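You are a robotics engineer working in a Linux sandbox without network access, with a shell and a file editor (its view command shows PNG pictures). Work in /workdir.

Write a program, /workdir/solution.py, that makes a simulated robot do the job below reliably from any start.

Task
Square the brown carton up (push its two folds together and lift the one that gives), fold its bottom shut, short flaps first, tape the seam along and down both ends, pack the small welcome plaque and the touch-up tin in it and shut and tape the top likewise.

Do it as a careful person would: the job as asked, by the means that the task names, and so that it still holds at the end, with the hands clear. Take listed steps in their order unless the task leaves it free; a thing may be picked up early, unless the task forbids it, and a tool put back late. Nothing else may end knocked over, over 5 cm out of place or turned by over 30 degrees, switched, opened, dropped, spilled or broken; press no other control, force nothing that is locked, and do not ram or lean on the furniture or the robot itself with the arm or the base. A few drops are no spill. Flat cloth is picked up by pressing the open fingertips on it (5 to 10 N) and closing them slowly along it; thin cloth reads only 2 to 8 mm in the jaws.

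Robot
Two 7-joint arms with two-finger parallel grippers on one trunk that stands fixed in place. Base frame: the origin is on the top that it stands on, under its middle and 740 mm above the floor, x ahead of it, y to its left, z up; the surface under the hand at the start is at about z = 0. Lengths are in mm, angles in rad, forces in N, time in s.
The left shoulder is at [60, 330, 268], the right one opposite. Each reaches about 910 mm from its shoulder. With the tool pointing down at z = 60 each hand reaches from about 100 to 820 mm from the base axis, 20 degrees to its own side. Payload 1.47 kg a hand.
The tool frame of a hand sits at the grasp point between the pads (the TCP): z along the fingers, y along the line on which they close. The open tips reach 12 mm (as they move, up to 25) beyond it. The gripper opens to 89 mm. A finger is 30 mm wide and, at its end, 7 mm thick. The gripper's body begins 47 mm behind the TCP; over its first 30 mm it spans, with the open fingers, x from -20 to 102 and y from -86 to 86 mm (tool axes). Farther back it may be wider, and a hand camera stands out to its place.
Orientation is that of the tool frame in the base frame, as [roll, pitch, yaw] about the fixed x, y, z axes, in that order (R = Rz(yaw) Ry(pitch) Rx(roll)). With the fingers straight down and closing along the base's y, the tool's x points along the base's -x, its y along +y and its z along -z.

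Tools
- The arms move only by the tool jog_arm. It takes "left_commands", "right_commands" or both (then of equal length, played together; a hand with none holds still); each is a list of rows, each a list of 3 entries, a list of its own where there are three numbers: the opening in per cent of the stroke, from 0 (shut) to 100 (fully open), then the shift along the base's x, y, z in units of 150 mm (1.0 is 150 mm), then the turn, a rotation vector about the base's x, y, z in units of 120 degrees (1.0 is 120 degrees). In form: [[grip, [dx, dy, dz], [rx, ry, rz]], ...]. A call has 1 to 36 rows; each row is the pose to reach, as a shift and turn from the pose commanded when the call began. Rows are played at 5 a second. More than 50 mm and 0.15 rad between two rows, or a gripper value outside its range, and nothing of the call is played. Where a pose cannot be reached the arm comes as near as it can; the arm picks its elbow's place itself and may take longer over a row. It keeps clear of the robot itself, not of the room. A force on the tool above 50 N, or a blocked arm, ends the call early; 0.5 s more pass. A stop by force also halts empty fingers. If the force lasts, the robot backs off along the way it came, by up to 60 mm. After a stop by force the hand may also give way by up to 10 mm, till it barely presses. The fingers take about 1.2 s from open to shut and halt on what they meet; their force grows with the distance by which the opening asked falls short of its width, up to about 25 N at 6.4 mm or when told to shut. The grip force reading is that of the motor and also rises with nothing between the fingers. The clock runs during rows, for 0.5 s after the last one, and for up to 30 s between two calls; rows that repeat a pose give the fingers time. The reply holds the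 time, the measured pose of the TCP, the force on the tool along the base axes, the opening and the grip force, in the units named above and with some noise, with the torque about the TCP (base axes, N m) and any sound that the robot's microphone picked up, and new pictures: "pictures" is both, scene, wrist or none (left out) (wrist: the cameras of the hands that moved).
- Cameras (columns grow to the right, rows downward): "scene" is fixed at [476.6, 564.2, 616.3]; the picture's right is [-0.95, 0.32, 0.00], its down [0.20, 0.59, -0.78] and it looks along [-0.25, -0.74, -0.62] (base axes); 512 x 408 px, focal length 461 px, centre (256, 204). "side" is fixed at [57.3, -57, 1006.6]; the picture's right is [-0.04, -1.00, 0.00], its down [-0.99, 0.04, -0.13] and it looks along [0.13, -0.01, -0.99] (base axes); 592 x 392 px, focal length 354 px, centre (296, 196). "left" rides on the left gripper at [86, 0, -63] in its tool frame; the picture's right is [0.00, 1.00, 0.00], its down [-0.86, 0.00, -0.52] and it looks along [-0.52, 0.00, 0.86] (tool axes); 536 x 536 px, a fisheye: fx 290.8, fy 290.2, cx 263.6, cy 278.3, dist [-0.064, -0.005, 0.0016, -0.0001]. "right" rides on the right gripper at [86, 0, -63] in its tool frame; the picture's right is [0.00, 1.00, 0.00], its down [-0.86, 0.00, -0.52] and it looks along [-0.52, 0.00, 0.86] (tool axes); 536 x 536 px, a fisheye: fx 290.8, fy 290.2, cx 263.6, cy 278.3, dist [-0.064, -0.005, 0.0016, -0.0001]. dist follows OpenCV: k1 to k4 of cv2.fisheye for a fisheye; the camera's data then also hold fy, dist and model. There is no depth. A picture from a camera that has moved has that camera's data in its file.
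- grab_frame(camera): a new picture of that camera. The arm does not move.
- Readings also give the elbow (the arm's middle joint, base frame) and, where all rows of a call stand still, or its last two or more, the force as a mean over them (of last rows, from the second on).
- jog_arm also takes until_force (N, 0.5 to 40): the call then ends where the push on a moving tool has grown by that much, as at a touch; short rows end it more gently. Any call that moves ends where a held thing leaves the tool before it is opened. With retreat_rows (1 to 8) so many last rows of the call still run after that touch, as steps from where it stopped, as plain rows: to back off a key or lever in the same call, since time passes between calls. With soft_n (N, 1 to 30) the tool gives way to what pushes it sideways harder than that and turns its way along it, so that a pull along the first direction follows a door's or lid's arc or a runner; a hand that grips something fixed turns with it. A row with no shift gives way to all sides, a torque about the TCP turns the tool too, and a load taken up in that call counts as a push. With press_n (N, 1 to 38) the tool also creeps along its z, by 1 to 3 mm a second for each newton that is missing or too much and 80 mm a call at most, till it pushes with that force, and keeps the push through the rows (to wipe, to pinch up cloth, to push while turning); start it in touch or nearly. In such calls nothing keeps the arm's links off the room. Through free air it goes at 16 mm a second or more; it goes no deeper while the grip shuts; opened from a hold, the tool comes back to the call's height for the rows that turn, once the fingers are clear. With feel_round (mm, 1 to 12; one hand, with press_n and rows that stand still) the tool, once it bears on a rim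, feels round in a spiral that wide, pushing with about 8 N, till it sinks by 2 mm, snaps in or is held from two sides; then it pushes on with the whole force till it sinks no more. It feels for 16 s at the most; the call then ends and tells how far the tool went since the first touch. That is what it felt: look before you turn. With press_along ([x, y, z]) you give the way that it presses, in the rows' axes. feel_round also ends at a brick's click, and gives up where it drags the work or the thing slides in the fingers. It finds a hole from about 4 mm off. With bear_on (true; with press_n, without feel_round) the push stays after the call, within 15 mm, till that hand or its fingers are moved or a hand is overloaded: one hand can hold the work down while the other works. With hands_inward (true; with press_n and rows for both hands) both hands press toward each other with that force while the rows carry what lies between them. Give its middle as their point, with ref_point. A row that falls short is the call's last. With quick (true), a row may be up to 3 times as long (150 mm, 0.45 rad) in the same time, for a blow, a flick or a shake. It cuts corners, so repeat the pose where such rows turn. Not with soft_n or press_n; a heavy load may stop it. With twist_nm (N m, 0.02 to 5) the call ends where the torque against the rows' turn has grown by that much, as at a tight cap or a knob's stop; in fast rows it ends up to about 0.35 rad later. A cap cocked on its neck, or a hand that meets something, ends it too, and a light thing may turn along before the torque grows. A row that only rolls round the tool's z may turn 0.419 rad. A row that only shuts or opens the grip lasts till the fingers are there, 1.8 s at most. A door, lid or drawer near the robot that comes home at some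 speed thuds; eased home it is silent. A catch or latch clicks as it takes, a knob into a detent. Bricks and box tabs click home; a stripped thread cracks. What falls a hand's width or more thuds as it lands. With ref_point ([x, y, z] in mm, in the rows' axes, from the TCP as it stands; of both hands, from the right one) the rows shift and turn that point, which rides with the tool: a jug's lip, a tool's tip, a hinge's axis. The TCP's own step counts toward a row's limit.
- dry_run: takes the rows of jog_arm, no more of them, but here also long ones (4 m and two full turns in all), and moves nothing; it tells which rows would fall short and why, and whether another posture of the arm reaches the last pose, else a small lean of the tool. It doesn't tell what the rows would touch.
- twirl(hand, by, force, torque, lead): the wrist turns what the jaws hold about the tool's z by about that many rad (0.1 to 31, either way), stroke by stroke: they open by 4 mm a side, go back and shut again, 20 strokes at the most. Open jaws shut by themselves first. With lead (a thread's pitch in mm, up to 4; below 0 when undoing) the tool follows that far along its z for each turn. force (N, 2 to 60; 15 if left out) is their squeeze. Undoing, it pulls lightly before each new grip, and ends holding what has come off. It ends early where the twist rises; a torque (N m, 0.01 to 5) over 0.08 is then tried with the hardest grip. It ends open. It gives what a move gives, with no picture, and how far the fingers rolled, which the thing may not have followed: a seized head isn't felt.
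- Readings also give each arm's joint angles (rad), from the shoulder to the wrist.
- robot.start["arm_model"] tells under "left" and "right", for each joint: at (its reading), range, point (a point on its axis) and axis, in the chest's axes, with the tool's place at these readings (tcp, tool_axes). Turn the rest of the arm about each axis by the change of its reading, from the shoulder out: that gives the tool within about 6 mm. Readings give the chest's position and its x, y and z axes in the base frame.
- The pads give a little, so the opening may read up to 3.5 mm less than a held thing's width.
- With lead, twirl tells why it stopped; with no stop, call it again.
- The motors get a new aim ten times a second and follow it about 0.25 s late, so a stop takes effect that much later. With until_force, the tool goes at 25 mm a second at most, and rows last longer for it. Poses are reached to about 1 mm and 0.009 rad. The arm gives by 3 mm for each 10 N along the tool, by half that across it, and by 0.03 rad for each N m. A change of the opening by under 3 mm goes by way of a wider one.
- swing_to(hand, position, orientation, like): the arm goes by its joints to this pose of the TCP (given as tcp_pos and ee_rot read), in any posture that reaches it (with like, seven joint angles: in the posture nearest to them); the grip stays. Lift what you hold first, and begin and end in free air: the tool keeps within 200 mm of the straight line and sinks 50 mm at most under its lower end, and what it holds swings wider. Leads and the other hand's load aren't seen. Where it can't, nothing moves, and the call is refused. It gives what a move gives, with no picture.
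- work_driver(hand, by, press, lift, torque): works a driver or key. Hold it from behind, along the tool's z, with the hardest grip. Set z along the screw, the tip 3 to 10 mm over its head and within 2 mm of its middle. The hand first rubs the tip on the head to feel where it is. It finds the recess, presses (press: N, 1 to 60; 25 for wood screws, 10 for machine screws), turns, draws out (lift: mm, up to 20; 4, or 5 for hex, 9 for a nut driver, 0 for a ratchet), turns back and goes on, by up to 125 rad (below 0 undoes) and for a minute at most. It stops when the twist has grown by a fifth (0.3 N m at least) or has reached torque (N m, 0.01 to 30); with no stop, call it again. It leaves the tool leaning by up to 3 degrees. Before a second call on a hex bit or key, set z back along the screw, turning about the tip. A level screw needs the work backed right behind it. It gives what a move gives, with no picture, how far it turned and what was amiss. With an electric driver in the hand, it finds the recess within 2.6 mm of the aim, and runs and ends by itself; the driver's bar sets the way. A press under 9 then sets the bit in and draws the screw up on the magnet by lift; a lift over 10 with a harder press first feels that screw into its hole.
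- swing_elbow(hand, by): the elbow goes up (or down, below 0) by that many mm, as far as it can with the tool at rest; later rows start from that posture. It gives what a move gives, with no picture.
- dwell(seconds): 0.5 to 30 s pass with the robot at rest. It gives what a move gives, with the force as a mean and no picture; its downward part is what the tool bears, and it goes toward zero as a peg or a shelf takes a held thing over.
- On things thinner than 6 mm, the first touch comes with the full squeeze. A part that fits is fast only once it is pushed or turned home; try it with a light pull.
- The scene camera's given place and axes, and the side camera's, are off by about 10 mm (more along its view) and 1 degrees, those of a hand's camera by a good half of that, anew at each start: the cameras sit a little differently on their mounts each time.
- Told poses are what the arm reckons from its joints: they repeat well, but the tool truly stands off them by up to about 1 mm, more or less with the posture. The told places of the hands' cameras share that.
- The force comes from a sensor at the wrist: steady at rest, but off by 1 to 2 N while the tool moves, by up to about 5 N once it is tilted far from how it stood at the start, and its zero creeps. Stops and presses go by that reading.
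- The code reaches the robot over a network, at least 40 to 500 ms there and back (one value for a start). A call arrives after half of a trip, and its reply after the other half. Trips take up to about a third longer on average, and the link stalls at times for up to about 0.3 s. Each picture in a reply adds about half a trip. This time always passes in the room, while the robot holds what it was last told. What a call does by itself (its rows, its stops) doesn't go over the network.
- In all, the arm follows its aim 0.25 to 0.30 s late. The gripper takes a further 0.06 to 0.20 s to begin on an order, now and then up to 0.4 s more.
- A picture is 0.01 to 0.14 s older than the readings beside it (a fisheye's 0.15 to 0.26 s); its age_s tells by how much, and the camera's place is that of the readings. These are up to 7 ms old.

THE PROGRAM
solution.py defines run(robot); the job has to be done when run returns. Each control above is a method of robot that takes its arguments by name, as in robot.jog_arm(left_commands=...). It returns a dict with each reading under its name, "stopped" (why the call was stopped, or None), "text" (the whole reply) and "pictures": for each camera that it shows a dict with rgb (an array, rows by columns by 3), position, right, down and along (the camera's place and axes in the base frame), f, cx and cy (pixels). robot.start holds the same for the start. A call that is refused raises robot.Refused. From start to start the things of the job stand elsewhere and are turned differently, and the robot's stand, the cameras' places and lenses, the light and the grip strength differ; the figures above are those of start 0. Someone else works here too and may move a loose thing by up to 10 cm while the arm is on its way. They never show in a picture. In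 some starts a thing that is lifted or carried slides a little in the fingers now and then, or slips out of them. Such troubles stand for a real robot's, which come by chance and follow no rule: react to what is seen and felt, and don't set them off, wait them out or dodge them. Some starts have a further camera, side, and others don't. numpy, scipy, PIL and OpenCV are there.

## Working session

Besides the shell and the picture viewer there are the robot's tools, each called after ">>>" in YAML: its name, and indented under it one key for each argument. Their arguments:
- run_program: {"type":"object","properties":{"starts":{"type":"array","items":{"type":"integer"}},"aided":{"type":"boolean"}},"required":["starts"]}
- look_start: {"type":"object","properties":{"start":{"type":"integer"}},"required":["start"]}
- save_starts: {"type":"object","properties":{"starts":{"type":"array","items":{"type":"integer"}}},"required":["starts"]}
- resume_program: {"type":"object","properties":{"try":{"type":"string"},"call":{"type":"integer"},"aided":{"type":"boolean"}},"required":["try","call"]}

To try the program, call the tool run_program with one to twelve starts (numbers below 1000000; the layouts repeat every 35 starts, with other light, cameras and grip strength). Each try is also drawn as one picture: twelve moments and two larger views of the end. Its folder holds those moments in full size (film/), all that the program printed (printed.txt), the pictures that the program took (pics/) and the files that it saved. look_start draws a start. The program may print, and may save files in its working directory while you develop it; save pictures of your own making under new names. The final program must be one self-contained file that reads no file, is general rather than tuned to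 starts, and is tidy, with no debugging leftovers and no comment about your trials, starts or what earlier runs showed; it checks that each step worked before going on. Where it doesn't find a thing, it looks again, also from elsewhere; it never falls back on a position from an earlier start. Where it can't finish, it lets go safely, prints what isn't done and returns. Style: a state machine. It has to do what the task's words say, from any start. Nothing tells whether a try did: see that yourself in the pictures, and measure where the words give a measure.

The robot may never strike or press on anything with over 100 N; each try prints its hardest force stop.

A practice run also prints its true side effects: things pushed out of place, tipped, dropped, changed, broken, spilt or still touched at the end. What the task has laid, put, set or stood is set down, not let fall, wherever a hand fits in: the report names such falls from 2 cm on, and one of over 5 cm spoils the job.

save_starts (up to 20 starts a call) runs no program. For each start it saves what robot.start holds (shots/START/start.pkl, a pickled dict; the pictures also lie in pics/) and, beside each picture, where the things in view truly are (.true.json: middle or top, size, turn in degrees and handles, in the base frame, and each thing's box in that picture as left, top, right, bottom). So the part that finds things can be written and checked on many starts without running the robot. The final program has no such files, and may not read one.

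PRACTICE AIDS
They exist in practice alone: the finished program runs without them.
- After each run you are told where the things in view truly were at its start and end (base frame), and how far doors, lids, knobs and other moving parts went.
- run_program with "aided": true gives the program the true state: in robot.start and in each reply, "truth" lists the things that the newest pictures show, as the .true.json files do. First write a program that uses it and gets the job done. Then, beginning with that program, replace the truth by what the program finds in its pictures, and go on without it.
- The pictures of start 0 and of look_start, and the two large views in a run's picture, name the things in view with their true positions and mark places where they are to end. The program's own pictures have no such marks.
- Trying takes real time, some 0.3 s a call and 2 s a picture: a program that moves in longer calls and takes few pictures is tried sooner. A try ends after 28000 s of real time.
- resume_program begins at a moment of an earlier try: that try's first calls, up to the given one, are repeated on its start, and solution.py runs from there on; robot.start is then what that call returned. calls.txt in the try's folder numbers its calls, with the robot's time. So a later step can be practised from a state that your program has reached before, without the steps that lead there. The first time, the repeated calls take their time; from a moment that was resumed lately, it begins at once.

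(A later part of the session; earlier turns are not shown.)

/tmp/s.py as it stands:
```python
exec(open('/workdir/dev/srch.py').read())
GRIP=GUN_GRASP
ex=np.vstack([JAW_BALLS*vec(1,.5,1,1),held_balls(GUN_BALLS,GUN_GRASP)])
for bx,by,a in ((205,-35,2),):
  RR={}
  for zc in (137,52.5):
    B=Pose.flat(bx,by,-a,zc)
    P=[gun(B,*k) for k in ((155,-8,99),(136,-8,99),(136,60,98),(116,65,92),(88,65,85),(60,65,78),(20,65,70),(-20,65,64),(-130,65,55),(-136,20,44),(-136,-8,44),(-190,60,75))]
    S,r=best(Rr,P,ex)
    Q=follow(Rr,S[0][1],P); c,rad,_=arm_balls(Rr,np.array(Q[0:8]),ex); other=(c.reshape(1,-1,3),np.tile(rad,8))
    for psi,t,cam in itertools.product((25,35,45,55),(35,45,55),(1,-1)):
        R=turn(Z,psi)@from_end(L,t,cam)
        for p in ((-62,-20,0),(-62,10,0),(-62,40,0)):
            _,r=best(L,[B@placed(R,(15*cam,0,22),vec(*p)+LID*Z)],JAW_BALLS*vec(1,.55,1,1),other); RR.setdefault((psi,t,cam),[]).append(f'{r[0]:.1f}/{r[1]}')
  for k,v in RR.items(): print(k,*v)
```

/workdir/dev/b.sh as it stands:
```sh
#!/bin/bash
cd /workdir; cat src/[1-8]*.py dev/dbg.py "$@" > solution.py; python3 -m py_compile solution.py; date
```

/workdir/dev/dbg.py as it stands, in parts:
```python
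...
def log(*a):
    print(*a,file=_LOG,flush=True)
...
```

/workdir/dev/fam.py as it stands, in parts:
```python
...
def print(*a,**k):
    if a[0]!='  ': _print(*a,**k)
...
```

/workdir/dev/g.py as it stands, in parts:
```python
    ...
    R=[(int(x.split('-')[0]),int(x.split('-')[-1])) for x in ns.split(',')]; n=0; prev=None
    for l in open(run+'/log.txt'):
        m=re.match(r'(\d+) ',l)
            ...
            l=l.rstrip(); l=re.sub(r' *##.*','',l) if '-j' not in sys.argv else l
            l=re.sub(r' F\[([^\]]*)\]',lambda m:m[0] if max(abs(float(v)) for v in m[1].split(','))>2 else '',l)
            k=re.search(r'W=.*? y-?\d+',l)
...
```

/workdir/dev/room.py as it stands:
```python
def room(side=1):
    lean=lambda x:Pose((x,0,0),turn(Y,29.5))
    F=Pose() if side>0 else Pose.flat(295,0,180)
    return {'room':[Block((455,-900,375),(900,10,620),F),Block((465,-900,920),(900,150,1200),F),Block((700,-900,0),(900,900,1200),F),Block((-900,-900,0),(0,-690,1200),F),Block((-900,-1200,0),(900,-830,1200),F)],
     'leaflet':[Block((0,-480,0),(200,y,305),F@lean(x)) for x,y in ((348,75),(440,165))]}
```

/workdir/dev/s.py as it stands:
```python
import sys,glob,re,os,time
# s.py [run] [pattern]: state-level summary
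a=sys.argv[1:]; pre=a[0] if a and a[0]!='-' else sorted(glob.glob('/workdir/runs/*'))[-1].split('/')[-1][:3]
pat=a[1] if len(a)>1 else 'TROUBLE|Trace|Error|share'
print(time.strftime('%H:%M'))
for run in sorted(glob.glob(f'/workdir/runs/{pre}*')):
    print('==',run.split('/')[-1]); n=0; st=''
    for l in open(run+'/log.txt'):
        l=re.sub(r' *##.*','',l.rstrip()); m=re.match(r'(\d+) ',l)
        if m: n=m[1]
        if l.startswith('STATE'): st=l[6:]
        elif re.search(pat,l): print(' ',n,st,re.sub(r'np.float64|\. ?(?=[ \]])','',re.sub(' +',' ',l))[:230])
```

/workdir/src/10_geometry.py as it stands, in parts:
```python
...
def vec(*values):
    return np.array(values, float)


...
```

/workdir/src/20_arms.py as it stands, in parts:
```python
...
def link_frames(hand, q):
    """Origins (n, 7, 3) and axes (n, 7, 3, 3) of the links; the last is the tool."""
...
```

```bash
cd /workdir && export OMP_NUM_THREADS=1 && dev/b.sh dev/full.py && python3 dev/s.py 049 'DEVIATES|TROUBLE|REFUSED' | cut -c1-220; cat dev/mj.py dev/mock.py
```

```text
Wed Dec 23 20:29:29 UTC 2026
20:29
== 049_start1
  91 stand_bottom_up 91 swing_to REFUSED it found no way there; nothing moved
  92 stand_bottom_up DEVIATES left [ 0.08 -0.45 -1.24 2.61 0.84 2.02 0.65] [-0.15 -0.32 -1.6 2.7 1.07 2.2 0.12] [-0.48 0.08 -1.28 2.65 1.1 2.53 -0.08]
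  96 stand_bottom_up DEVIATES right [ 0.92 -0.57 -0.56 2.51 0.47 1.84 2.04] [ 0.73 -0.18 -0.84 2.7 1.02 2.2 1.62] [ 0.16 -0.13 -0.27 2.69 1.03 2.28 1.57]
  232 inspect_tape DEVIATES left [ 2.06 -1.05 -0.3 2.84 -1.11 1.1 -1.7 ] [ 0.83 -1.5 -0.44 2.47 -0.09 1.49 1.2 ] [-0.01 -1.17 -0.28 2.44 0.45 1.65 0.51]
  259 turn_upright DEVIATES right [ 0.25 -0.86 0.09 2.3 0.43 1.58 1.91] [ 0.06 -1.25 0.06 2.28 0.69 1.92 1.42] [ 1.95 -0.85 -0.21 1.97 2.83 -1.42 -0.4 ]
  260 turn_upright 260 swing_to REFUSED it found no way there; nothing moved
  262 turn_upright DEVIATES right [ 1.6 -0.94 -0.28 2.27 2.11 -0.42 -0.11] [ 1.22 -1.03 -0.33 2.56 1.4 0.6 0.17] [ 1.98 -1.13 -0.81 2.16 -2.85 -0.39 -2.3 ]
  291 pack_plaque DEVIATES left [ 0.13 0.24 0.02 2.05 -0 0.85 0.15] [ 0.16 0.01 -0.19 1.99 0.11 1.65 -1.31] [-0.06 0.01 0.03 2 0.12 1.65 -1.31]
== 049_start12
  94 stand_bottom_up DEVIATES right [ 1.02 -0.76 -0.41 2.47 0.58 1.85 1.93] [ 0.94 -0.57 -0.53 2.62 1.23 2.2 1.41] [-0.08 -0.5 0.32 2.58 1.32 2.65 1.25]
  96 stand_bottom_up 96 swing_to REFUSED it found no way there; nothing moved
  96 stand_bottom_up 96 swing_to REFUSED it found no way there; nothing moved
  184 tack DEVIATES right [-0.64 -1.54 -1.54 2.77 -0.77 1.16 -1.2 ] [-0.77 -1.5 -1.23 1.93 0.3 2.2 -1.16] [-0.89 -1.01 -1.44 1.89 0.4 2.37 -1.63]
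  185 tack 185 swing_to REFUSED it found no way there; nothing moved
  185 tack DEVIATES right [-0.89 -1.01 -1.44 1.89 0.4 2.37 -1.63] [-0.56 -1.14 -0.85 1.68 0.04 2.24 -0.64] [-0.95 -0.73 -0.95 1.66 0.2 2.3 -1.14]
  386 tack DEVIATES right [-0.64 -1.64 -1.55 2.76 -0.84 1.22 -1.13] [-0.47 -1.6 -1 2.52 -0.42 1.42 -0.94] [-0.59 -1.41 -0.99 2.54 -0.25 1.35 -1.12]
== 049_start26
  90 stand_bottom_up 90 swing_to REFUSED it found no way there; nothing moved
  91 stand_bottom_up DEVIATES left [ 0.04 -0.47 -1.24 2.61 0.85 2.03 0.61] [-0.21 -0.37 -1.6 2.7 1.09 2.2 0.08] [-0.55 0.08 -1.26 2.65 1.12 2.57 -0.14]
  92 stand_bottom_up DEVIATES left [-0.55 0.08 -1.26 2.65 1.12 2.57 -0.14] [ 0.41 -0.02 -1.31 2.1 0.56 2.2 0.13] [ 0.12 -0.01 -1.02 2.1 0.56 2.2 0.12]
  104 fold_short DEVIATES right [-0.71 0.33 0.15 2.65 0.84 1.83 2.49] [ 0.5 -1.31 -0.27 2.4 0.89 1.88 2.22] [ 0.95 -0.89 -0.35 2.15 -2.37 -1.51 -0.94]
  117 fold_short TROUBLE a short flap met something
  127 fold_short TROUBLE a short flap met something
  138 fold_short TROUBLE a short flap met something
  149 fold_short TROUBLE a short flap met something
== 049_start3
  26 clear_bench 26 swing_to REFUSED it found no way there; nothing moved
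  26 clear_bench TROUBLE the left arm was stopped on its way
  40 clear_bench TROUBLE the plaque is not in the hand
  60 clear_bench DEVIATES left [-0.48 -0.89 0.44 2.69 -0.07 1.14 -0.33] [-0.57 -1.3 0.55 2.67 -0.71 0.67 0.25] [-0.18 -1.09 0.39 2.62 -1.1 0.98 0.52]
  126 fold_short DEVIATES right [-0.76 0.49 0.33 2.69 0.93 1.62 2.42] [-0.28 -1.55 -0.24 2.46 0.52 1.77 1.56] [-2.01 -1.13 -0.08 2.23 0.59 2.8 0.13]
  195 tack TROUBLE the tape gun is not in the hand
  235 tack TROUBLE no tape came off the gun
  256 tack TROUBLE no tape came off the gun
  268 tack 268 swing_to REFUSED it found no way there; nothing moved
  269 tack DEVIATES right [-0.73 -0.82 0.18 1.9 0.7 2.4 -0.1 ] [-0.8 -1.18 -0.06 2.01 0.89 2.2 0.05] [-1.92 -1.05 -0.11 1.83 0.98 3.01 -0.74]
  281 tack TROUBLE no tape came off the gun
== 049_start30
  29 clear_bench 29 swing_to REFUSED it found no way there; nothing moved
  55 centre_carton DEVIATES left [ 1.29 -1.02 -0.42 2.32 -0.15 1.46 2.56] [ 1 -1.39 -0.65 2.61 0.22 1.08 2.12] [ 0.57 -1.1 -0.5 2.57 0.65 1.29 1.73]
== 049_start33
  3 survey DEVIATES right [ 1.3 -0.75 -0.72 2.15 -0.47 1.61 -2.43] [ 0.82 -1.28 -0.19 2.04 0.29 1.5 0.63] [-0.06 -1.08 -0.23 1.97 0.84 1.93 0.08]
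  251 turn_upright DEVIATES right [ 0.17 -0.87 0.12 2.29 0.46 1.6 1.87] [ 0.01 -0.97 -0.54 2.43 0.95 1.94 2.07] [-0.46 -0.8 -0.32 2.39 1.06 2.26 1.88]
  277 pack_plaque TROUBLE the plaque is not in the hand
  353 fold_long DEVIATES right [ 1.11 -0.38 0.04 2.38 0.02 1.14 -2] [ 0.47 -1.53 0.23 2.7 1 0.99 0.87] [ 1.9 -1.01 -0.02 2.33 2.32 -0.88 -0.67]
  403 tack DEVIATES right [-1.01 -1.63 -1.5 2.86 -0.71 1.44 -1.35] [-0.78 -1.61 -0.93 2.58 -0.24 1.61 -1.11] [-0.9 -1.45 -0.92 2.59 -0.13 1.57 -1.27]
== 049_start5
  19 clear_bench DEVIATES left [ 0.77 -0.64 -0.23 2.29 -0.13 1.47 -2.54] [ 1.25 -1.09 -0.15 2.12 -0.01 1.17 -2.47] [ 0.52 -0.52 -0.05 1.52 -2.54 -1.41 0.16]
  103 stand_bottom_up DEVIATES right [ 0.92 -0.57 -0.56 2.51 0.47 1.84 2.05] [ 0.72 -0.2 -0.84 2.7 1.03 2.2 1.63] [-0.31 -0.13 0.18 2.68 1.05 2.34 1.55]
  195 tack DEVIATES right [-0.63 -1.11 -0.89 2.54 0.44 1.53 -1.37] [-0.41 -1.55 -0.64 2.27 0.62 2.17 -0.72] [-0.84 -1.19 -0.69 2.19 0.66 2.49 -1.18]
  398 tack DEVIATES right [-0.62 -1.62 -1.55 2.75 -0.83 1.21 -1.14] [-0.46 -1.59 -1.01 2.52 -0.41 1.42 -0.95] [-0.58 -1.42 -1 2.53 -0.27 1.35 -1.11]
== 049_start8
  134 fold_long DEVIATES right [ 1.17 -0.4 -0 2.15 0 1.38 -1.97] [ 0.77 -1.18 -0.13 2.52 -0.13 0.96 1.66] [ 1.79 -0.87 -0.34 2.07 2.29 -1.29 -0.71]
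  221 return_gun DEVIATES right [ 0.5 -0.56 -0.43 2.04 0.25 2.29 0.2 ] [-0.75 -1.62 -0.95 2.54 -0.26 1.65 -1.12] [-0.87 -1.46 -0.94 2.55 -0.16 1.61 -1.28]
  227 inspect_tape DEVIATES left [ 2.05 -1.04 -0.29 2.83 -1.09 1.09 -1.7 ] [ 1.38 -1.45 -0.06 2.7 -0.9 1.53 1.04] [-0.67 -1.21 0.23 2.4 -2.4 -1.18 2.44]
  254 turn_upright 254 swing_to REFUSED it found no way there; nothing moved
  255 turn_upright 255 swing_to REFUSED it found no way there; nothing moved
  256 turn_upright 256 swing_to REFUSED it found no way there; nothing moved
  307 pack_tin TROUBLE the tin is not in the hand
exec(open('/workdir/dev/mock.py').read())
import pickle
def seen(*a): pass
def need(c,m): pass
def holds(*a): return True
def tape_share(*a): return 1
def log(*a):
    global STATE
    if a[0]=='STATE': STATE=a[1]
Taper.settle=lambda s:setattr(s,'felt',np.zeros(3))
Rig.bear=lambda *a,**k:True
Rig.picture=lambda s,c:None
TR=pickle.load(open('/workdir/dev/truth.pkl','rb'))
def layout(s):
    T=TR[s]; o={}
    c=T.get('brown carton'); i=T.get('brown carton inside')
    o[CARTON]=Pose.flat(*c['centre'][:2],c['yaw']+90) if c else Pose.flat(*i['top'][:2],i['yaw']+90)@Pose((45,0,0))
    turned=cosd(o[CARTON].yaw)<0
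    for n,k,d in ((PLAQUE,'small welcome plaque',(280,180,60)),(TIN,'touch-up tin',(110,170,0)),(GUN,'red tape gun',(240,560,180) if turned else (60,-570,0))):
        t=T.get(k); o[n]=Pose.flat(*(t['handles'][0] if 'handles' in t else t['centre'])[:2],t['yaw']) if t else Pose.flat(*d)
    return o
class MJ(Job):
    def __init__(s,n,noise=0):
        st=pickle.load(open(f'/workdir/shots/{n%35}/start.pkl','rb')); s.rng=np.random.default_rng(n); s.noise=noise
        m=Mock(st['left_joint angles'],st['right_joint angles']); Job.__init__(s,m); m.rig=s.rig; s.true=layout(n%35); s.ATTEMPTS=1; s.rig.random=s.rng
    def jit(s): return Pose.flat(*s.rng.uniform(-1,1,3)*(1,1,.3)*s.noise)
    def spot(s,name,views):
        P=(s.lying.get(name) or s.true[name])@(s.jit() if name==CARTON else Pose()); s.note(name,P); return Figure(BROWN,flat_parts,P)
    def still_there(s,*a): return True
    def locate_carton(s,figure_at):
        for views in s.looks(): break
        f=figure_at(s.box@s.jit())
        if len(f.values)==4: f.values[1]-=25*s.side; f.values[3]=90-18*s.side
        s.box=f.pose.shifted(s.box.p[2]*Z); s.rig.blocks[CARTON]=[Block(*bounds(f.build(*f.values[3:])),f.pose)]; return f.values[3:],views
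def search(*a): return []
def fit(*a,**k): pass
if os.path.exists('/workdir/dev/mj2.py') if (os:=__import__('os')) else 0: exec(open('/workdir/dev/mj2.py').read())
if __name__=='__main__':
    LOUD='-v' in sys.argv
    if '-w' not in sys.argv:
        _print=print
        def print(*a,**k):
            if a[0]!='  ' and not str(a[0]).startswith(('Not done','The carton is')): _print(*a,**k)
    for n in [int(a) for a in sys.argv[2:] if a[0]!='-']:
        t=time.time(); j=MJ(n,float(sys.argv[1])); j.run(); print('start',n,'ended in',STATE,j.end,'calls',j.rig.robot.n,'cpu %.0f'%(time.time()-t),flush=True)
exec(open('/workdir/dev/off.py').read())
def log(*a): print(*a)
class Mock:
    """kinematic stand-in for the robot: reports reach, joint room and arm-arm / room clearance"""
    class Refused(Exception): pass
    def __init__(s,qL=(0.222,0.339,0.459,1.562,-0.154,1.281,-2.44),qR=(1.23,-0.92,-0.674,2.244,-0.522,1.679,-2.424),quiet=True):
        s.q={'left':vec(*qL),'right':vec(*qR)}; s.w={h:88.8 for h in HANDS}; s.t=0; s.n=0; s.rig=None; s.quiet=quiet; s.start=s.reply()
    def reply(s):
        r={'stopped':None,'text':'','clock':s.t,'pictures':{}}
        for h in HANDS:
            P=tool_pose(h,s.q[h]); r.update({h+'_tcp_pos':P.p,h+'_ee_rot':Rotation.from_matrix(P.R).as_euler('xyz'),h+'_joint angles':s.q[h],h+'_gripper_width':s.w[h],h+'_force':(0,0,0)})
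        return r
    def jog_arm(s,**kw):
        s.n+=1; hs=[h for h in HANDS if h+'_commands' in kw]; P0={h:tool_pose(h,s.q[h]) for h in hs}; worst={h:[9,999,999,True] for h in hs}
        for k in range(len(kw[hs[0]+'_commands'])):
            s.t+=.2
            for h in hs:
                g,d,r=kw[h+'_commands'][k]; s.w[h]=g*.888
                q,ok=reach(h,Pose(P0[h].p+150*vec(*d),Rotation.from_rotvec(np.radians(120)*vec(*r)).as_matrix()@P0[h].R),s.q[h],12); s.q[h]=q[0]; worst[h][3]&=ok[0]
            for h in hs:
                w=worst[h]; w[0]=min(w[0],joint_room(s.q[h])); sp=s.rig.space(h,['carton','box','low',PLAQUE,TIN,GUN],True); w[1]=min(w[1],sp.clearance(s.q[h])[0])
                c,r,_=arm_balls(h,s.q[h],s.rig.tool_balls(h)); w[2]=min(w[2],ball_gaps(c,r,*arm_balls(OTHER[h],s.q[OTHER[h]],s.rig.tool_balls(OTHER[h]))[:2])[0])
        s.t+=1
        for h,w in worst.items():
            if not s.quiet or w[0]<.15 or w[1]<10 or w[2]<15 or not w[3]:
                import traceback; fr=[f for f in traceback.extract_stack() if f.name not in('play','move','move_both','shift','jog_arm','set_grip','<module>')]
                print('  ',s.n,'/'.join(f'{f.name}:{f.lineno}' for f in fr[-2:]),h,tool_pose(h,s.q[h]).p.round(),'room %.2f clear %.0f arms %.0f'%tuple(w[:3]),'' if w[3] else 'UNREACHED')
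        return s.reply()
    def swing_to(s,hand,like,**kw): s.n+=1; s.t+=2.5; s.q[hand]=vec(*like); return s.reply()
    def dwell(s,seconds): s.t+=seconds; return s.reply()
def mock_rig(**kw):
    m=Mock(**kw); rig=Rig(m); m.rig=rig; rig.blocks=room(); rig.picture=lambda c:None; return rig
_post=Space.postures
def _p(s,poses,now,seeds=40,beside=None):
    s.report=None; r=_post(s,poses,now,seeds,beside)
    if not r and LOUD:
        print("   no posture",s.hand,s.report and [tuple(map(float,r)) for r in s.report])
        for k,p in enumerate(poses):
            s.report=None; _post(s,[p],now,60); a=s.report; o=s.other; s.other=None; s.report=None; _post(s,[p],now,60); print('     ',k,p.p.round(),a and tuple(map(float,a[0][:2])),'alone',s.report and tuple(map(float,s.report[0][:2]))); s.other=o
    return r
Space.postures=_p; LOUD=True
```

```bash
cd /workdir && export OMP_NUM_THREADS=1 && cat dev/off.py && cat > /tmp/dv.py <<'E'
exec(open('/workdir/dev/off.py').read())
import glob
rows=[]
for run in sorted(glob.glob('/workdir/runs/04[6-9]*')):
    L=open(run+'/log.txt').read().split('\n')
    for i,l in enumerate(L):
        if l.startswith('DEVIATES'):
            h=l.split()[1]; a=[vec(*map(float,x.split())) for x in re.findall(r'\[([^\]]*)\]',l)]
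            rows.append(('DEV',h,a[1],np.abs(a[2]-a[1]).max(),run[-10:],a[0],a[2]))
        elif re.match(r'\d+ swing ',l) and not L[i+1].startswith('DEVIATES') and '!!' not in l and '049' in run:
            m=re.findall(r' ([LR])\[',l); a=re.findall(r'\[([^\]]*)\]',l.split('##')[1])
            if len(m)==1: rows.append(('ok',{'L':LEFT,'R':RIGHT}[m[0]],vec(*map(float,a[0].split(','))),0,run[-10:]))
        elif 'REFUSED' in l and 'None' not in l:
            h=l.split('##')[1].split()[0]; rows.append(('REF',h,vec(*eval(l[l.rindex('['):])),0,run[-10:]))
def f(h,q):
    o,F=link_frames(h,q); return o[0,3,2]-o[0,6,2],F[0,6,2,2],o[0,6],o[0,3],o[0,5]
for r in rows:
    d,zz,p,e,w=f(r[1],r[2])
    if r[0]!='ok' or d<70 or zz>.27: print(r[0],r[1][0],r[4],'%.2f'%r[3],'d %.0f zz %.2f'%(d,zz),'tcp',p.round(),'elbow',e.round(),'wristz',w[2].round(), ('-> d %.0f'%f(r[1],r[6])[0]) if r[0]=='DEV' else '')
print(sum(r[0]=='ok' for r in rows))
E
python3 /tmp/dv.py | sort -k1,1 -k6,6n | sed 's/\. / /g; s/\.\]/]/g; s/  */ /g'
```

```text
import glob,time,sys
for f in sorted(glob.glob('/workdir/src/[1-8]*.py')): exec(open(f).read())
exec(open('/workdir/dev/room.py').read())
np.set_printoptions(precision=2,suppress=True,linewidth=200)
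HOME=vec(0.5,-0.5,0,2.2,0,1.4,-1)
def check(tag,hand,poses,extra=JAW_BALLS,other=None,side=1,now=HOME):
    sp=Space(hand,extra,other,sum(room(side).values(),[])); sp.report=None
    t=time.time(); S=sp.postures(poses,now); print(tag,hand,len(S),sp.report and [tuple(float(x) for x in r) for r in sp.report],S[0][1] if S else '',round(time.time()-t,1)); return S
891
DEV r 49_start33 0.88 d -217 zz -0.55 tcp [ 163 -224 619] elbow [-114 -531 401] wristz 697.0 -> d -165
DEV r 049_start5 0.46 d -180 zz -0.41 tcp [ 43 -312 496] elbow [-220 -242 316] wristz 563.0 -> d -83
DEV r 49_start33 1.87 d -163 zz -0.36 tcp [159 -58 494] elbow [-205 -451 331] wristz 530.0 -> d -24
DEV l 049_start5 2.63 d -155 zz -0.59 tcp [204 104 604] elbow [ -7 556 450] wristz 689.0 -> d -57
DEV r 049_start3 1.73 d -138 zz -0.65 tcp [ 168 -274 463] elbow [-224 -261 325] wristz 589.0 -> d -22
DEV r 049_start3 1.12 d -128 zz -0.74 tcp [ 182 -205 556] elbow [-117 -152 428] wristz 716.0 -> d -97
DEV r 49_start26 3.39 d -128 zz -0.46 tcp [ 68 -172 520] elbow [-170 -472 392] wristz 609.0 -> d -27
DEV l 049_start3 0.39 d -115 zz -0.09 tcp [374 392 504] elbow [-153 161 390] wristz 502.0 -> d -56
DEV r 49_start12 0.49 d -114 zz -0.09 tcp [-113 -443 420] elbow [-183 -163 306] wristz 419.0 -> d 10
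DEV r 049_start1 4.25 d -92 zz 0.08 tcp [248 -13 553] elbow [ -2 -548 461] wristz 541.0 -> d -127
DEV l 049_start1 0.84 d -91 zz -0.74 tcp [246 281 427] elbow [-118 558 336] wristz 568.0 -> d 2
DEV l 49_start30 0.43 d -74 zz -0.43 tcp [284 183 436] elbow [-65 583 362] wristz 504.0 -> d 9
DEV r 49_start12 0.50 d -65 zz -0.70 tcp [ -61 -497 487] elbow [-174 -230 422] wristz 648.0 -> d 18
DEV r 049_start1 3.34 d -56 zz -0.83 tcp [ 129 -148 466] elbow [-201 -343 410] wristz 652.0 -> d 32
DEV l 049_start8 2.71 d -53 zz -0.62 tcp [284 227 409] elbow [ 9 610 355] wristz 536.0 -> d 9
DEV r 049_start8 2.42 d -43 zz -0.67 tcp [ 315 -166 471] elbow [-116 -510 428] wristz 579.0 -> d 25
DEV r 49_start33 0.47 d -34 zz -0.18 tcp [ 222 -256 505] elbow [-156 -359 471] wristz 553.0 -> d 2
DEV r 049_start8 0.16 d -20 zz -0.67 tcp [ 50 -529 304] elbow [-184 -161 284] wristz 446.0 -> d 29
DEV r 49_start12 0.19 d -17 zz -0.67 tcp [ 95 -601 305] elbow [-222 -236 288] wristz 436.0 -> d 39
DEV r 49_start33 0.16 d -16 zz -0.67 tcp [ 61 -528 304] elbow [-179 -153 288] wristz 446.0 -> d 33
DEV r 049_start5 0.17 d -12 zz -0.67 tcp [ 99 -600 302] elbow [-223 -240 290] wristz 434.0 -> d 36
DEV r 49_start12 1.02 d 69 zz 0.28 tcp [ 85 -111 470] elbow [ 11 -443 539] wristz 432.0 -> d 80
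DEV l 49_start26 0.45 d 155 zz 0.61 tcp [210 502 386] elbow [-56 359 541] wristz 281.0 -> d 174
DEV l 049_start1 0.40 d 171 zz 0.58 tcp [225 490 374] elbow [-40 368 546] wristz 281.0 -> d 184
DEV r 049_start5 1.03 d 210 zz 0.37 tcp [ 194 -144 353] elbow [ 68 -375 562] wristz 320.0 -> d 212
DEV r 049_start1 0.57 d 216 zz 0.36 tcp [ 192 -143 347] elbow [ 73 -371 563] wristz 316.0 -> d 218
DEV l 49_start26 0.29 d 239 zz -0.29 tcp [291 414 322] elbow [ 87 373 561] wristz 457.0 -> d 240
DEV l 049_start1 0.22 d 323 zz -0.87 tcp [407 313 237] elbow [115 331 560] wristz 488.0 -> d 326
REF r 48_start26 0.00 d -297 zz 0.46 tcp [ 92 -491 599] elbow [-224 -412 302] wristz 507.0 
REF r 48_start26 0.00 d -241 zz 0.48 tcp [ 284 -535 575] elbow [-230 -326 334] wristz 503.0 
REF r 48_start30 0.00 d -241 zz 0.80 tcp [ 154 -599 659] elbow [ -54 -100 418] wristz 501.0 
REF r 49_start12 0.00 d -214 zz -0.72 tcp [ -35 -476 618] elbow [-200 -281 405] wristz 745.0 
REF r 048_start8 0.00 d -169 zz 0.54 tcp [ 316 -581 623] elbow [-164 -266 453] wristz 532.0 
REF l 048_start1 0.00 d -132 zz 0.11 tcp [132 51 523] elbow [-69 568 391] wristz 501.0 
REF r 049_start3 0.00 d -130 zz -0.74 tcp [ 181 -203 557] elbow [-118 -152 427] wristz 715.0 
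REF r 049_start1 0.00 d -77 zz -0.07 tcp [317 -39 559] elbow [ 77 -537 481] wristz 630.0 
REF l 049_start3 0.00 d -71 zz 0.61 tcp [416 345 370] elbow [-87 587 299] wristz 262.0 
REF r 048_start8 0.00 d -49 zz -0.02 tcp [417 218 610] elbow [ 80 -282 561] wristz 624.0 
REF r 49_start12 0.00 d -44 zz 0.71 tcp [ 121 -473 539] elbow [-113 -247 496] wristz 367.0 
REF r 49_start12 0.00 d -33 zz 0.92 tcp [ -39 -533 494] elbow [-117 -188 461] wristz 273.0 
REF r 048_start8 0.00 d 73 zz -0.24 tcp [ 170 -658 298] elbow [-202 -234 371] wristz 431.0 
REF r 48_start26 0.00 d 87 zz 0.94 tcp [ 92 -93 461] elbow [ 159 -308 548] wristz 246.0 
REF r 048_start1 0.00 d 91 zz 0.95 tcp [ 149 -592 459] elbow [ 3 -406 550] wristz 243.0 
REF r 048_start1 0.00 d 108 zz 0.77 tcp [ 121 -176 453] elbow [ 96 -364 562] wristz 294.0 
REF r 048_start1 0.00 d 147 zz 0.59 tcp [ 324 -459 417] elbow [ 84 -358 563] wristz 317.0 
REF l 49_start26 0.00 d 156 zz 0.61 tcp [210 502 385] elbow [-55 359 541] wristz 281.0 
REF r 48_start26 0.00 d 158 zz 0.57 tcp [ 74 -61 405] elbow [ 81 -293 563] wristz 313.0 
REF l 049_start1 0.00 d 171 zz 0.58 tcp [224 490 375] elbow [-41 367 545] wristz 281.0 
REF r 048_start8 0.00 d 187 zz 0.72 tcp [ 204 -142 355] elbow [ 162 -274 542] wristz 231.0 
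REF r 048_start1 0.00 d 193 zz 0.49 tcp [ 255 -171 368] elbow [ 112 -318 561] wristz 305.0 
REF r 048_start1 0.00 d 193 zz 0.63 tcp [ 375 -153 366] elbow [ 118 -352 559] wristz 264.0 
REF r 048_start1 0.00 d 199 zz 0.36 tcp [ 375 -219 365] elbow [ 89 -314 564] wristz 332.0 
REF r 048_start8 0.00 d 212 zz 0.44 tcp [ 157 -136 349] elbow [ 109 -330 562] wristz 300.0 
REF r 049_start8 0.00 d 221 zz 0.39 tcp [ 294 -170 343] elbow [ 79 -364 563] wristz 305.0 
REF r 049_start8 0.00 d 221 zz 0.39 tcp [ 294 -170 343] elbow [ 79 -364 563] wristz 305.0 
REF r 049_start8 0.00 d 240 zz 0.41 tcp [ 354 -227 320] elbow [ 120 -342 559] wristz 282.0 
REF l 048_start1 0.00 d 357 zz -0.94 tcp [552 255 200] elbow [ 80 260 557] wristz 406.0 
REF l 48_start30 0.00 d 357 zz -0.94 tcp [552 255 200] elbow [ 80 260 557] wristz 406.0 
REF l 49_start30 0.00 d 400 zz -0.94 tcp [552 255 130] elbow [109 197 530] wristz 338.0 
ok l 049_start5 0.00 d -549 zz 0.60 tcp [ 104 296 1055] elbow [ 21 504 506] wristz 851.0 
ok l 049_start5 0.00 d -510 zz 0.47 tcp [ 306 520 1006] elbow [ 2 512 496] wristz 824.0 
ok l 049_start5 0.00 d -494 zz 0.52 tcp [-193 284 1002] elbow [ 44 505 508] wristz 823.0 
ok l 049_start5 0.00 d -464 zz 0.71 tcp [157 185 993] elbow [-34 440 528] wristz 837.0 
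ok r 49_start26 0.00 d -359 zz 0.45 tcp [ 327 -204 847] elbow [ -66 -485 489] wristz 685.0 
ok r 49_start33 0.00 d -349 zz 0.18 tcp [ 235 -143 763] elbow [-198 -357 414] wristz 664.0 
ok r 49_start33 0.00 d -301 zz 0.40 tcp [ 255 -144 741] elbow [ -80 -528 441] wristz 650.0 
ok l 049_start8 0.00 d -240 zz 0.18 tcp [387 267 700] elbow [-167 325 461] wristz 619.0 
ok r 049_start1 0.00 d -237 zz 0.24 tcp [315 -82 693] elbow [ 32 -559 456] wristz 617.0 
ok r 049_start8 0.00 d -202 zz 0.15 tcp [299 -73 680] elbow [ -80 -488 478] wristz 630.0 
ok l 049_start5 0.00 d -159 zz -0.43 tcp [-275 131 653] elbow [ 86 522 494] wristz 698.0 
ok r 49_start26 0.00 d -147 zz -0.54 tcp [ 299 -178 634] elbow [ -88 -468 487] wristz 717.0 
ok r 049_start1 0.00 d -84 zz -0.42 tcp [ 370 -152 550] elbow [ -86 -497 466] wristz 602.0 
ok r 049_start1 0.00 d -77 zz -0.08 tcp [318 -39 558] elbow [ 80 -537 481] wristz 631.0 
ok l 49_start33 0.00 d -62 zz -0.85 tcp [276 310 518] elbow [-169 365 455] wristz 690.0 
ok r 49_start26 0.00 d -58 zz -0.97 tcp [ 149 -241 564] elbow [ -19 -492 505] wristz 792.0 
ok r 049_start3 0.00 d -55 zz -0.66 tcp [ 168 -275 533] elbow [ 156 -141 477] wristz 730.0 
ok r 049_start3 0.00 d -45 zz -0.66 tcp [ 141 -302 545] elbow [ 129 -157 500] wristz 742.0 
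ok l 49_start33 0.00 d -35 zz -0.93 tcp [260 157 578] elbow [-20 410 543] wristz 790.0 
ok r 049_start8 0.00 d -33 zz -0.75 tcp [ 286 -322 507] elbow [ -52 -147 474] wristz 683.0 
ok r 049_start8 0.00 d -24 zz -0.86 tcp [ 331 -222 537] elbow [ -65 -443 513] wristz 718.0 
ok r 049_start5 0.00 d -21 zz -0.95 tcp [ 316 -146 471] elbow [-100 -157 450] wristz 680.0 
ok l 049_start5 0.00 d -20 zz -0.72 tcp [111 123 381] elbow [217 565 361] wristz 538.0 
ok r 49_start12 0.00 d -14 zz 0.46 tcp [ 208 -337 537] elbow [ -88 -288 523] wristz 434.0 
ok r 049_start8 0.00 d -13 zz -0.72 tcp [ 157 -257 446] elbow [-185 -291 433] wristz 624.0 
ok r 049_start1 0.00 d -5 zz -0.48 tcp [245 -69 496] elbow [ 111 -521 491] wristz 673.0 
ok l 049_start5 0.00 d 9 zz -0.90 tcp [283 313 399] elbow [-174 450 408] wristz 588.0 
ok l 49_start12 0.00 d 17 zz -0.59 tcp [387 403 376] elbow [-173 466 393] wristz 477.0 
ok r 049_start5 0.00 d 20 zz -0.85 tcp [ 248 -153 404] elbow [-122 -507 423] wristz 573.0 
ok l 049_start8 0.00 d 21 zz -0.86 tcp [284 -3 524] elbow [-20 401 546] wristz 699.0 
ok l 49_start26 0.00 d 21 zz -0.93 tcp [260 169 496] elbow [-64 436 517] wristz 710.0 
ok l 49_start30 0.00 d 21 zz -0.93 tcp [261 168 496] elbow [-63 435 518] wristz 710.0 
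ok l 049_start3 0.00 d 22 zz -0.93 tcp [260 168 496] elbow [-71 423 519] wristz 711.0 
ok l 049_start5 0.00 d 22 zz -0.93 tcp [261 169 496] elbow [-63 435 518] wristz 709.0 
ok l 49_start33 0.00 d 22 zz -0.93 tcp [261 168 496] elbow [-63 437 517] wristz 709.0 
ok l 49_start30 0.00 d 23 zz -0.73 tcp [387 200 472] elbow [-101 433 496] wristz 611.0 
ok l 49_start33 0.00 d 28 zz -0.93 tcp [260 149 400] elbow [-77 120 428] wristz 637.0 
ok l 049_start1 0.00 d 29 zz -0.93 tcp [261 150 400] elbow [-77 120 429] wristz 637.0 
ok l 049_start5 0.00 d 29 zz -0.93 tcp [260 150 400] elbow [-78 122 429] wristz 637.0 
ok l 049_start8 0.00 d 29 zz -0.93 tcp [260 150 400] elbow [-78 121 429] wristz 637.0 
ok l 49_start30 0.00 d 29 zz -0.93 tcp [260 150 400] elbow [-77 121 429] wristz 637.0 
ok r 049_start8 0.00 d 29 zz -0.46 tcp [ 336 -262 453] elbow [-146 -342 483] wristz 561.0 
ok l 049_start3 0.00 d 30 zz -0.93 tcp [260 150 400] elbow [-76 121 430] wristz 637.0 
ok l 049_start3 0.00 d 30 zz -0.93 tcp [260 150 400] elbow [-79 122 430] wristz 637.0 
ok l 49_start12 0.00 d 30 zz -0.93 tcp [260 150 400] elbow [-79 122 430] wristz 637.0 
ok r 49_start33 0.00 d 31 zz -0.85 tcp [237 50 509] elbow [ -50 -379 540] wristz 679.0 
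ok r 49_start33 0.00 d 38 zz -0.68 tcp [ 74 -529 201] elbow [-159 -130 238] wristz 347.0 
ok r 049_start1 0.00 d 40 zz -0.82 tcp [ 203 -504 361] elbow [-205 -307 401] wristz 544.0 
ok r 49_start33 0.00 d 42 zz -0.75 tcp [ 94 -530 284] elbow [-159 -137 326] wristz 447.0 
ok r 049_start3 0.00 d 43 zz -0.67 tcp [ 95 -533 464] elbow [ 114 -160 507] wristz 638.0 
ok l 49_start30 0.00 d 45 zz -0.93 tcp [259 150 470] elbow [-103 362 515] wristz 688.0 
ok l 49_start12 0.00 d 46 zz -0.93 tcp [260 149 470] elbow [-101 363 516] wristz 688.0 
ok l 49_start33 0.00 d 46 zz -0.93 tcp [260 150 470] elbow [-101 364 516] wristz 688.0 
ok l 049_start1 0.00 d 47 zz -0.93 tcp [260 150 470] elbow [-101 363 516] wristz 689.0 
ok l 049_start5 0.00 d 47 zz -0.93 tcp [260 150 470] elbow [-101 362 516] wristz 688.0 
ok l 049_start8 0.00 d 47 zz -0.93 tcp [261 150 469] elbow [-102 362 516] wristz 687.0 
ok r 049_start3 0.00 d 49 zz -0.93 tcp [ 260 -150 399] elbow [-105 -160 448] wristz 634.0 
ok r 049_start1 0.00 d 51 zz -0.94 tcp [ 293 -354 336] elbow [-116 -539 387] wristz 547.0 
ok r 49_start30 0.00 d 55 zz -0.92 tcp [ 294 -191 414] elbow [ -82 -497 469] wristz 613.0 
ok r 49_start30 0.00 d 60 zz -0.93 tcp [ 260 -150 400] elbow [ 21 -554 460] wristz 604.0 
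ok r 049_start8 0.00 d 61 zz -0.68 tcp [ 65 -529 201] elbow [-160 -130 263] wristz 352.0 
ok l 049_start5 0.00 d 63 zz -0.93 tcp [260 150 399] elbow [ 20 553 461] wristz 604.0 
ok l 49_start30 0.00 d 63 zz -0.93 tcp [260 150 400] elbow [ 18 551 463] wristz 606.0 
ok l 49_start33 0.00 d 64 zz -0.98 tcp [383 452 487] elbow [-24 294 551] wristz 713.0 
ok r 49_start12 0.00 d 64 zz -0.68 tcp [ 111 -598 201] elbow [-213 -211 265] wristz 341.0 
ok r 49_start12 0.00 d 64 zz -0.68 tcp [ 113 -598 201] elbow [-212 -210 265] wristz 340.0 
ok r 049_start5 0.00 d 66 zz -0.68 tcp [ 112 -601 201] elbow [-214 -214 267] wristz 341.0 
ok r 049_start5 0.00 d 66 zz -0.93 tcp [ 260 -150 400] elbow [ 7 -546 466] wristz 605.0 
ok r 49_start12 0.00 d 66 zz -0.83 tcp [ 200 -528 338] elbow [-199 -272 403] wristz 521.0 
ok r 049_start1 0.00 d 67 zz -0.93 tcp [ 260 -150 400] elbow [ 6 -545 467] wristz 606.0 
ok r 049_start5 0.00 d 67 zz -0.83 tcp [ 201 -528 338] elbow [-199 -273 404] wristz 521.0 
ok r 49_start12 0.00 d 67 zz -0.93 tcp [ 260 -150 400] elbow [ 6 -545 467] wristz 606.0 
ok r 049_start5 0.00 d 69 zz -0.67 tcp [ 113 -602 201] elbow [-214 -214 270] wristz 340.0 
ok l 049_start1 0.00 d 94 zz 0.58 tcp [224 490 445] elbow [-59 295 538] wristz 339.0 
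ok r 49_start12 0.00 d 103 zz 0.29 tcp [ 237 -460 442] elbow [ -48 -320 545] wristz 409.0 
ok r 049_start8 0.00 d 240 zz 0.41 tcp [ 354 -227 320] elbow [ 117 -347 560] wristz 281.0 
```

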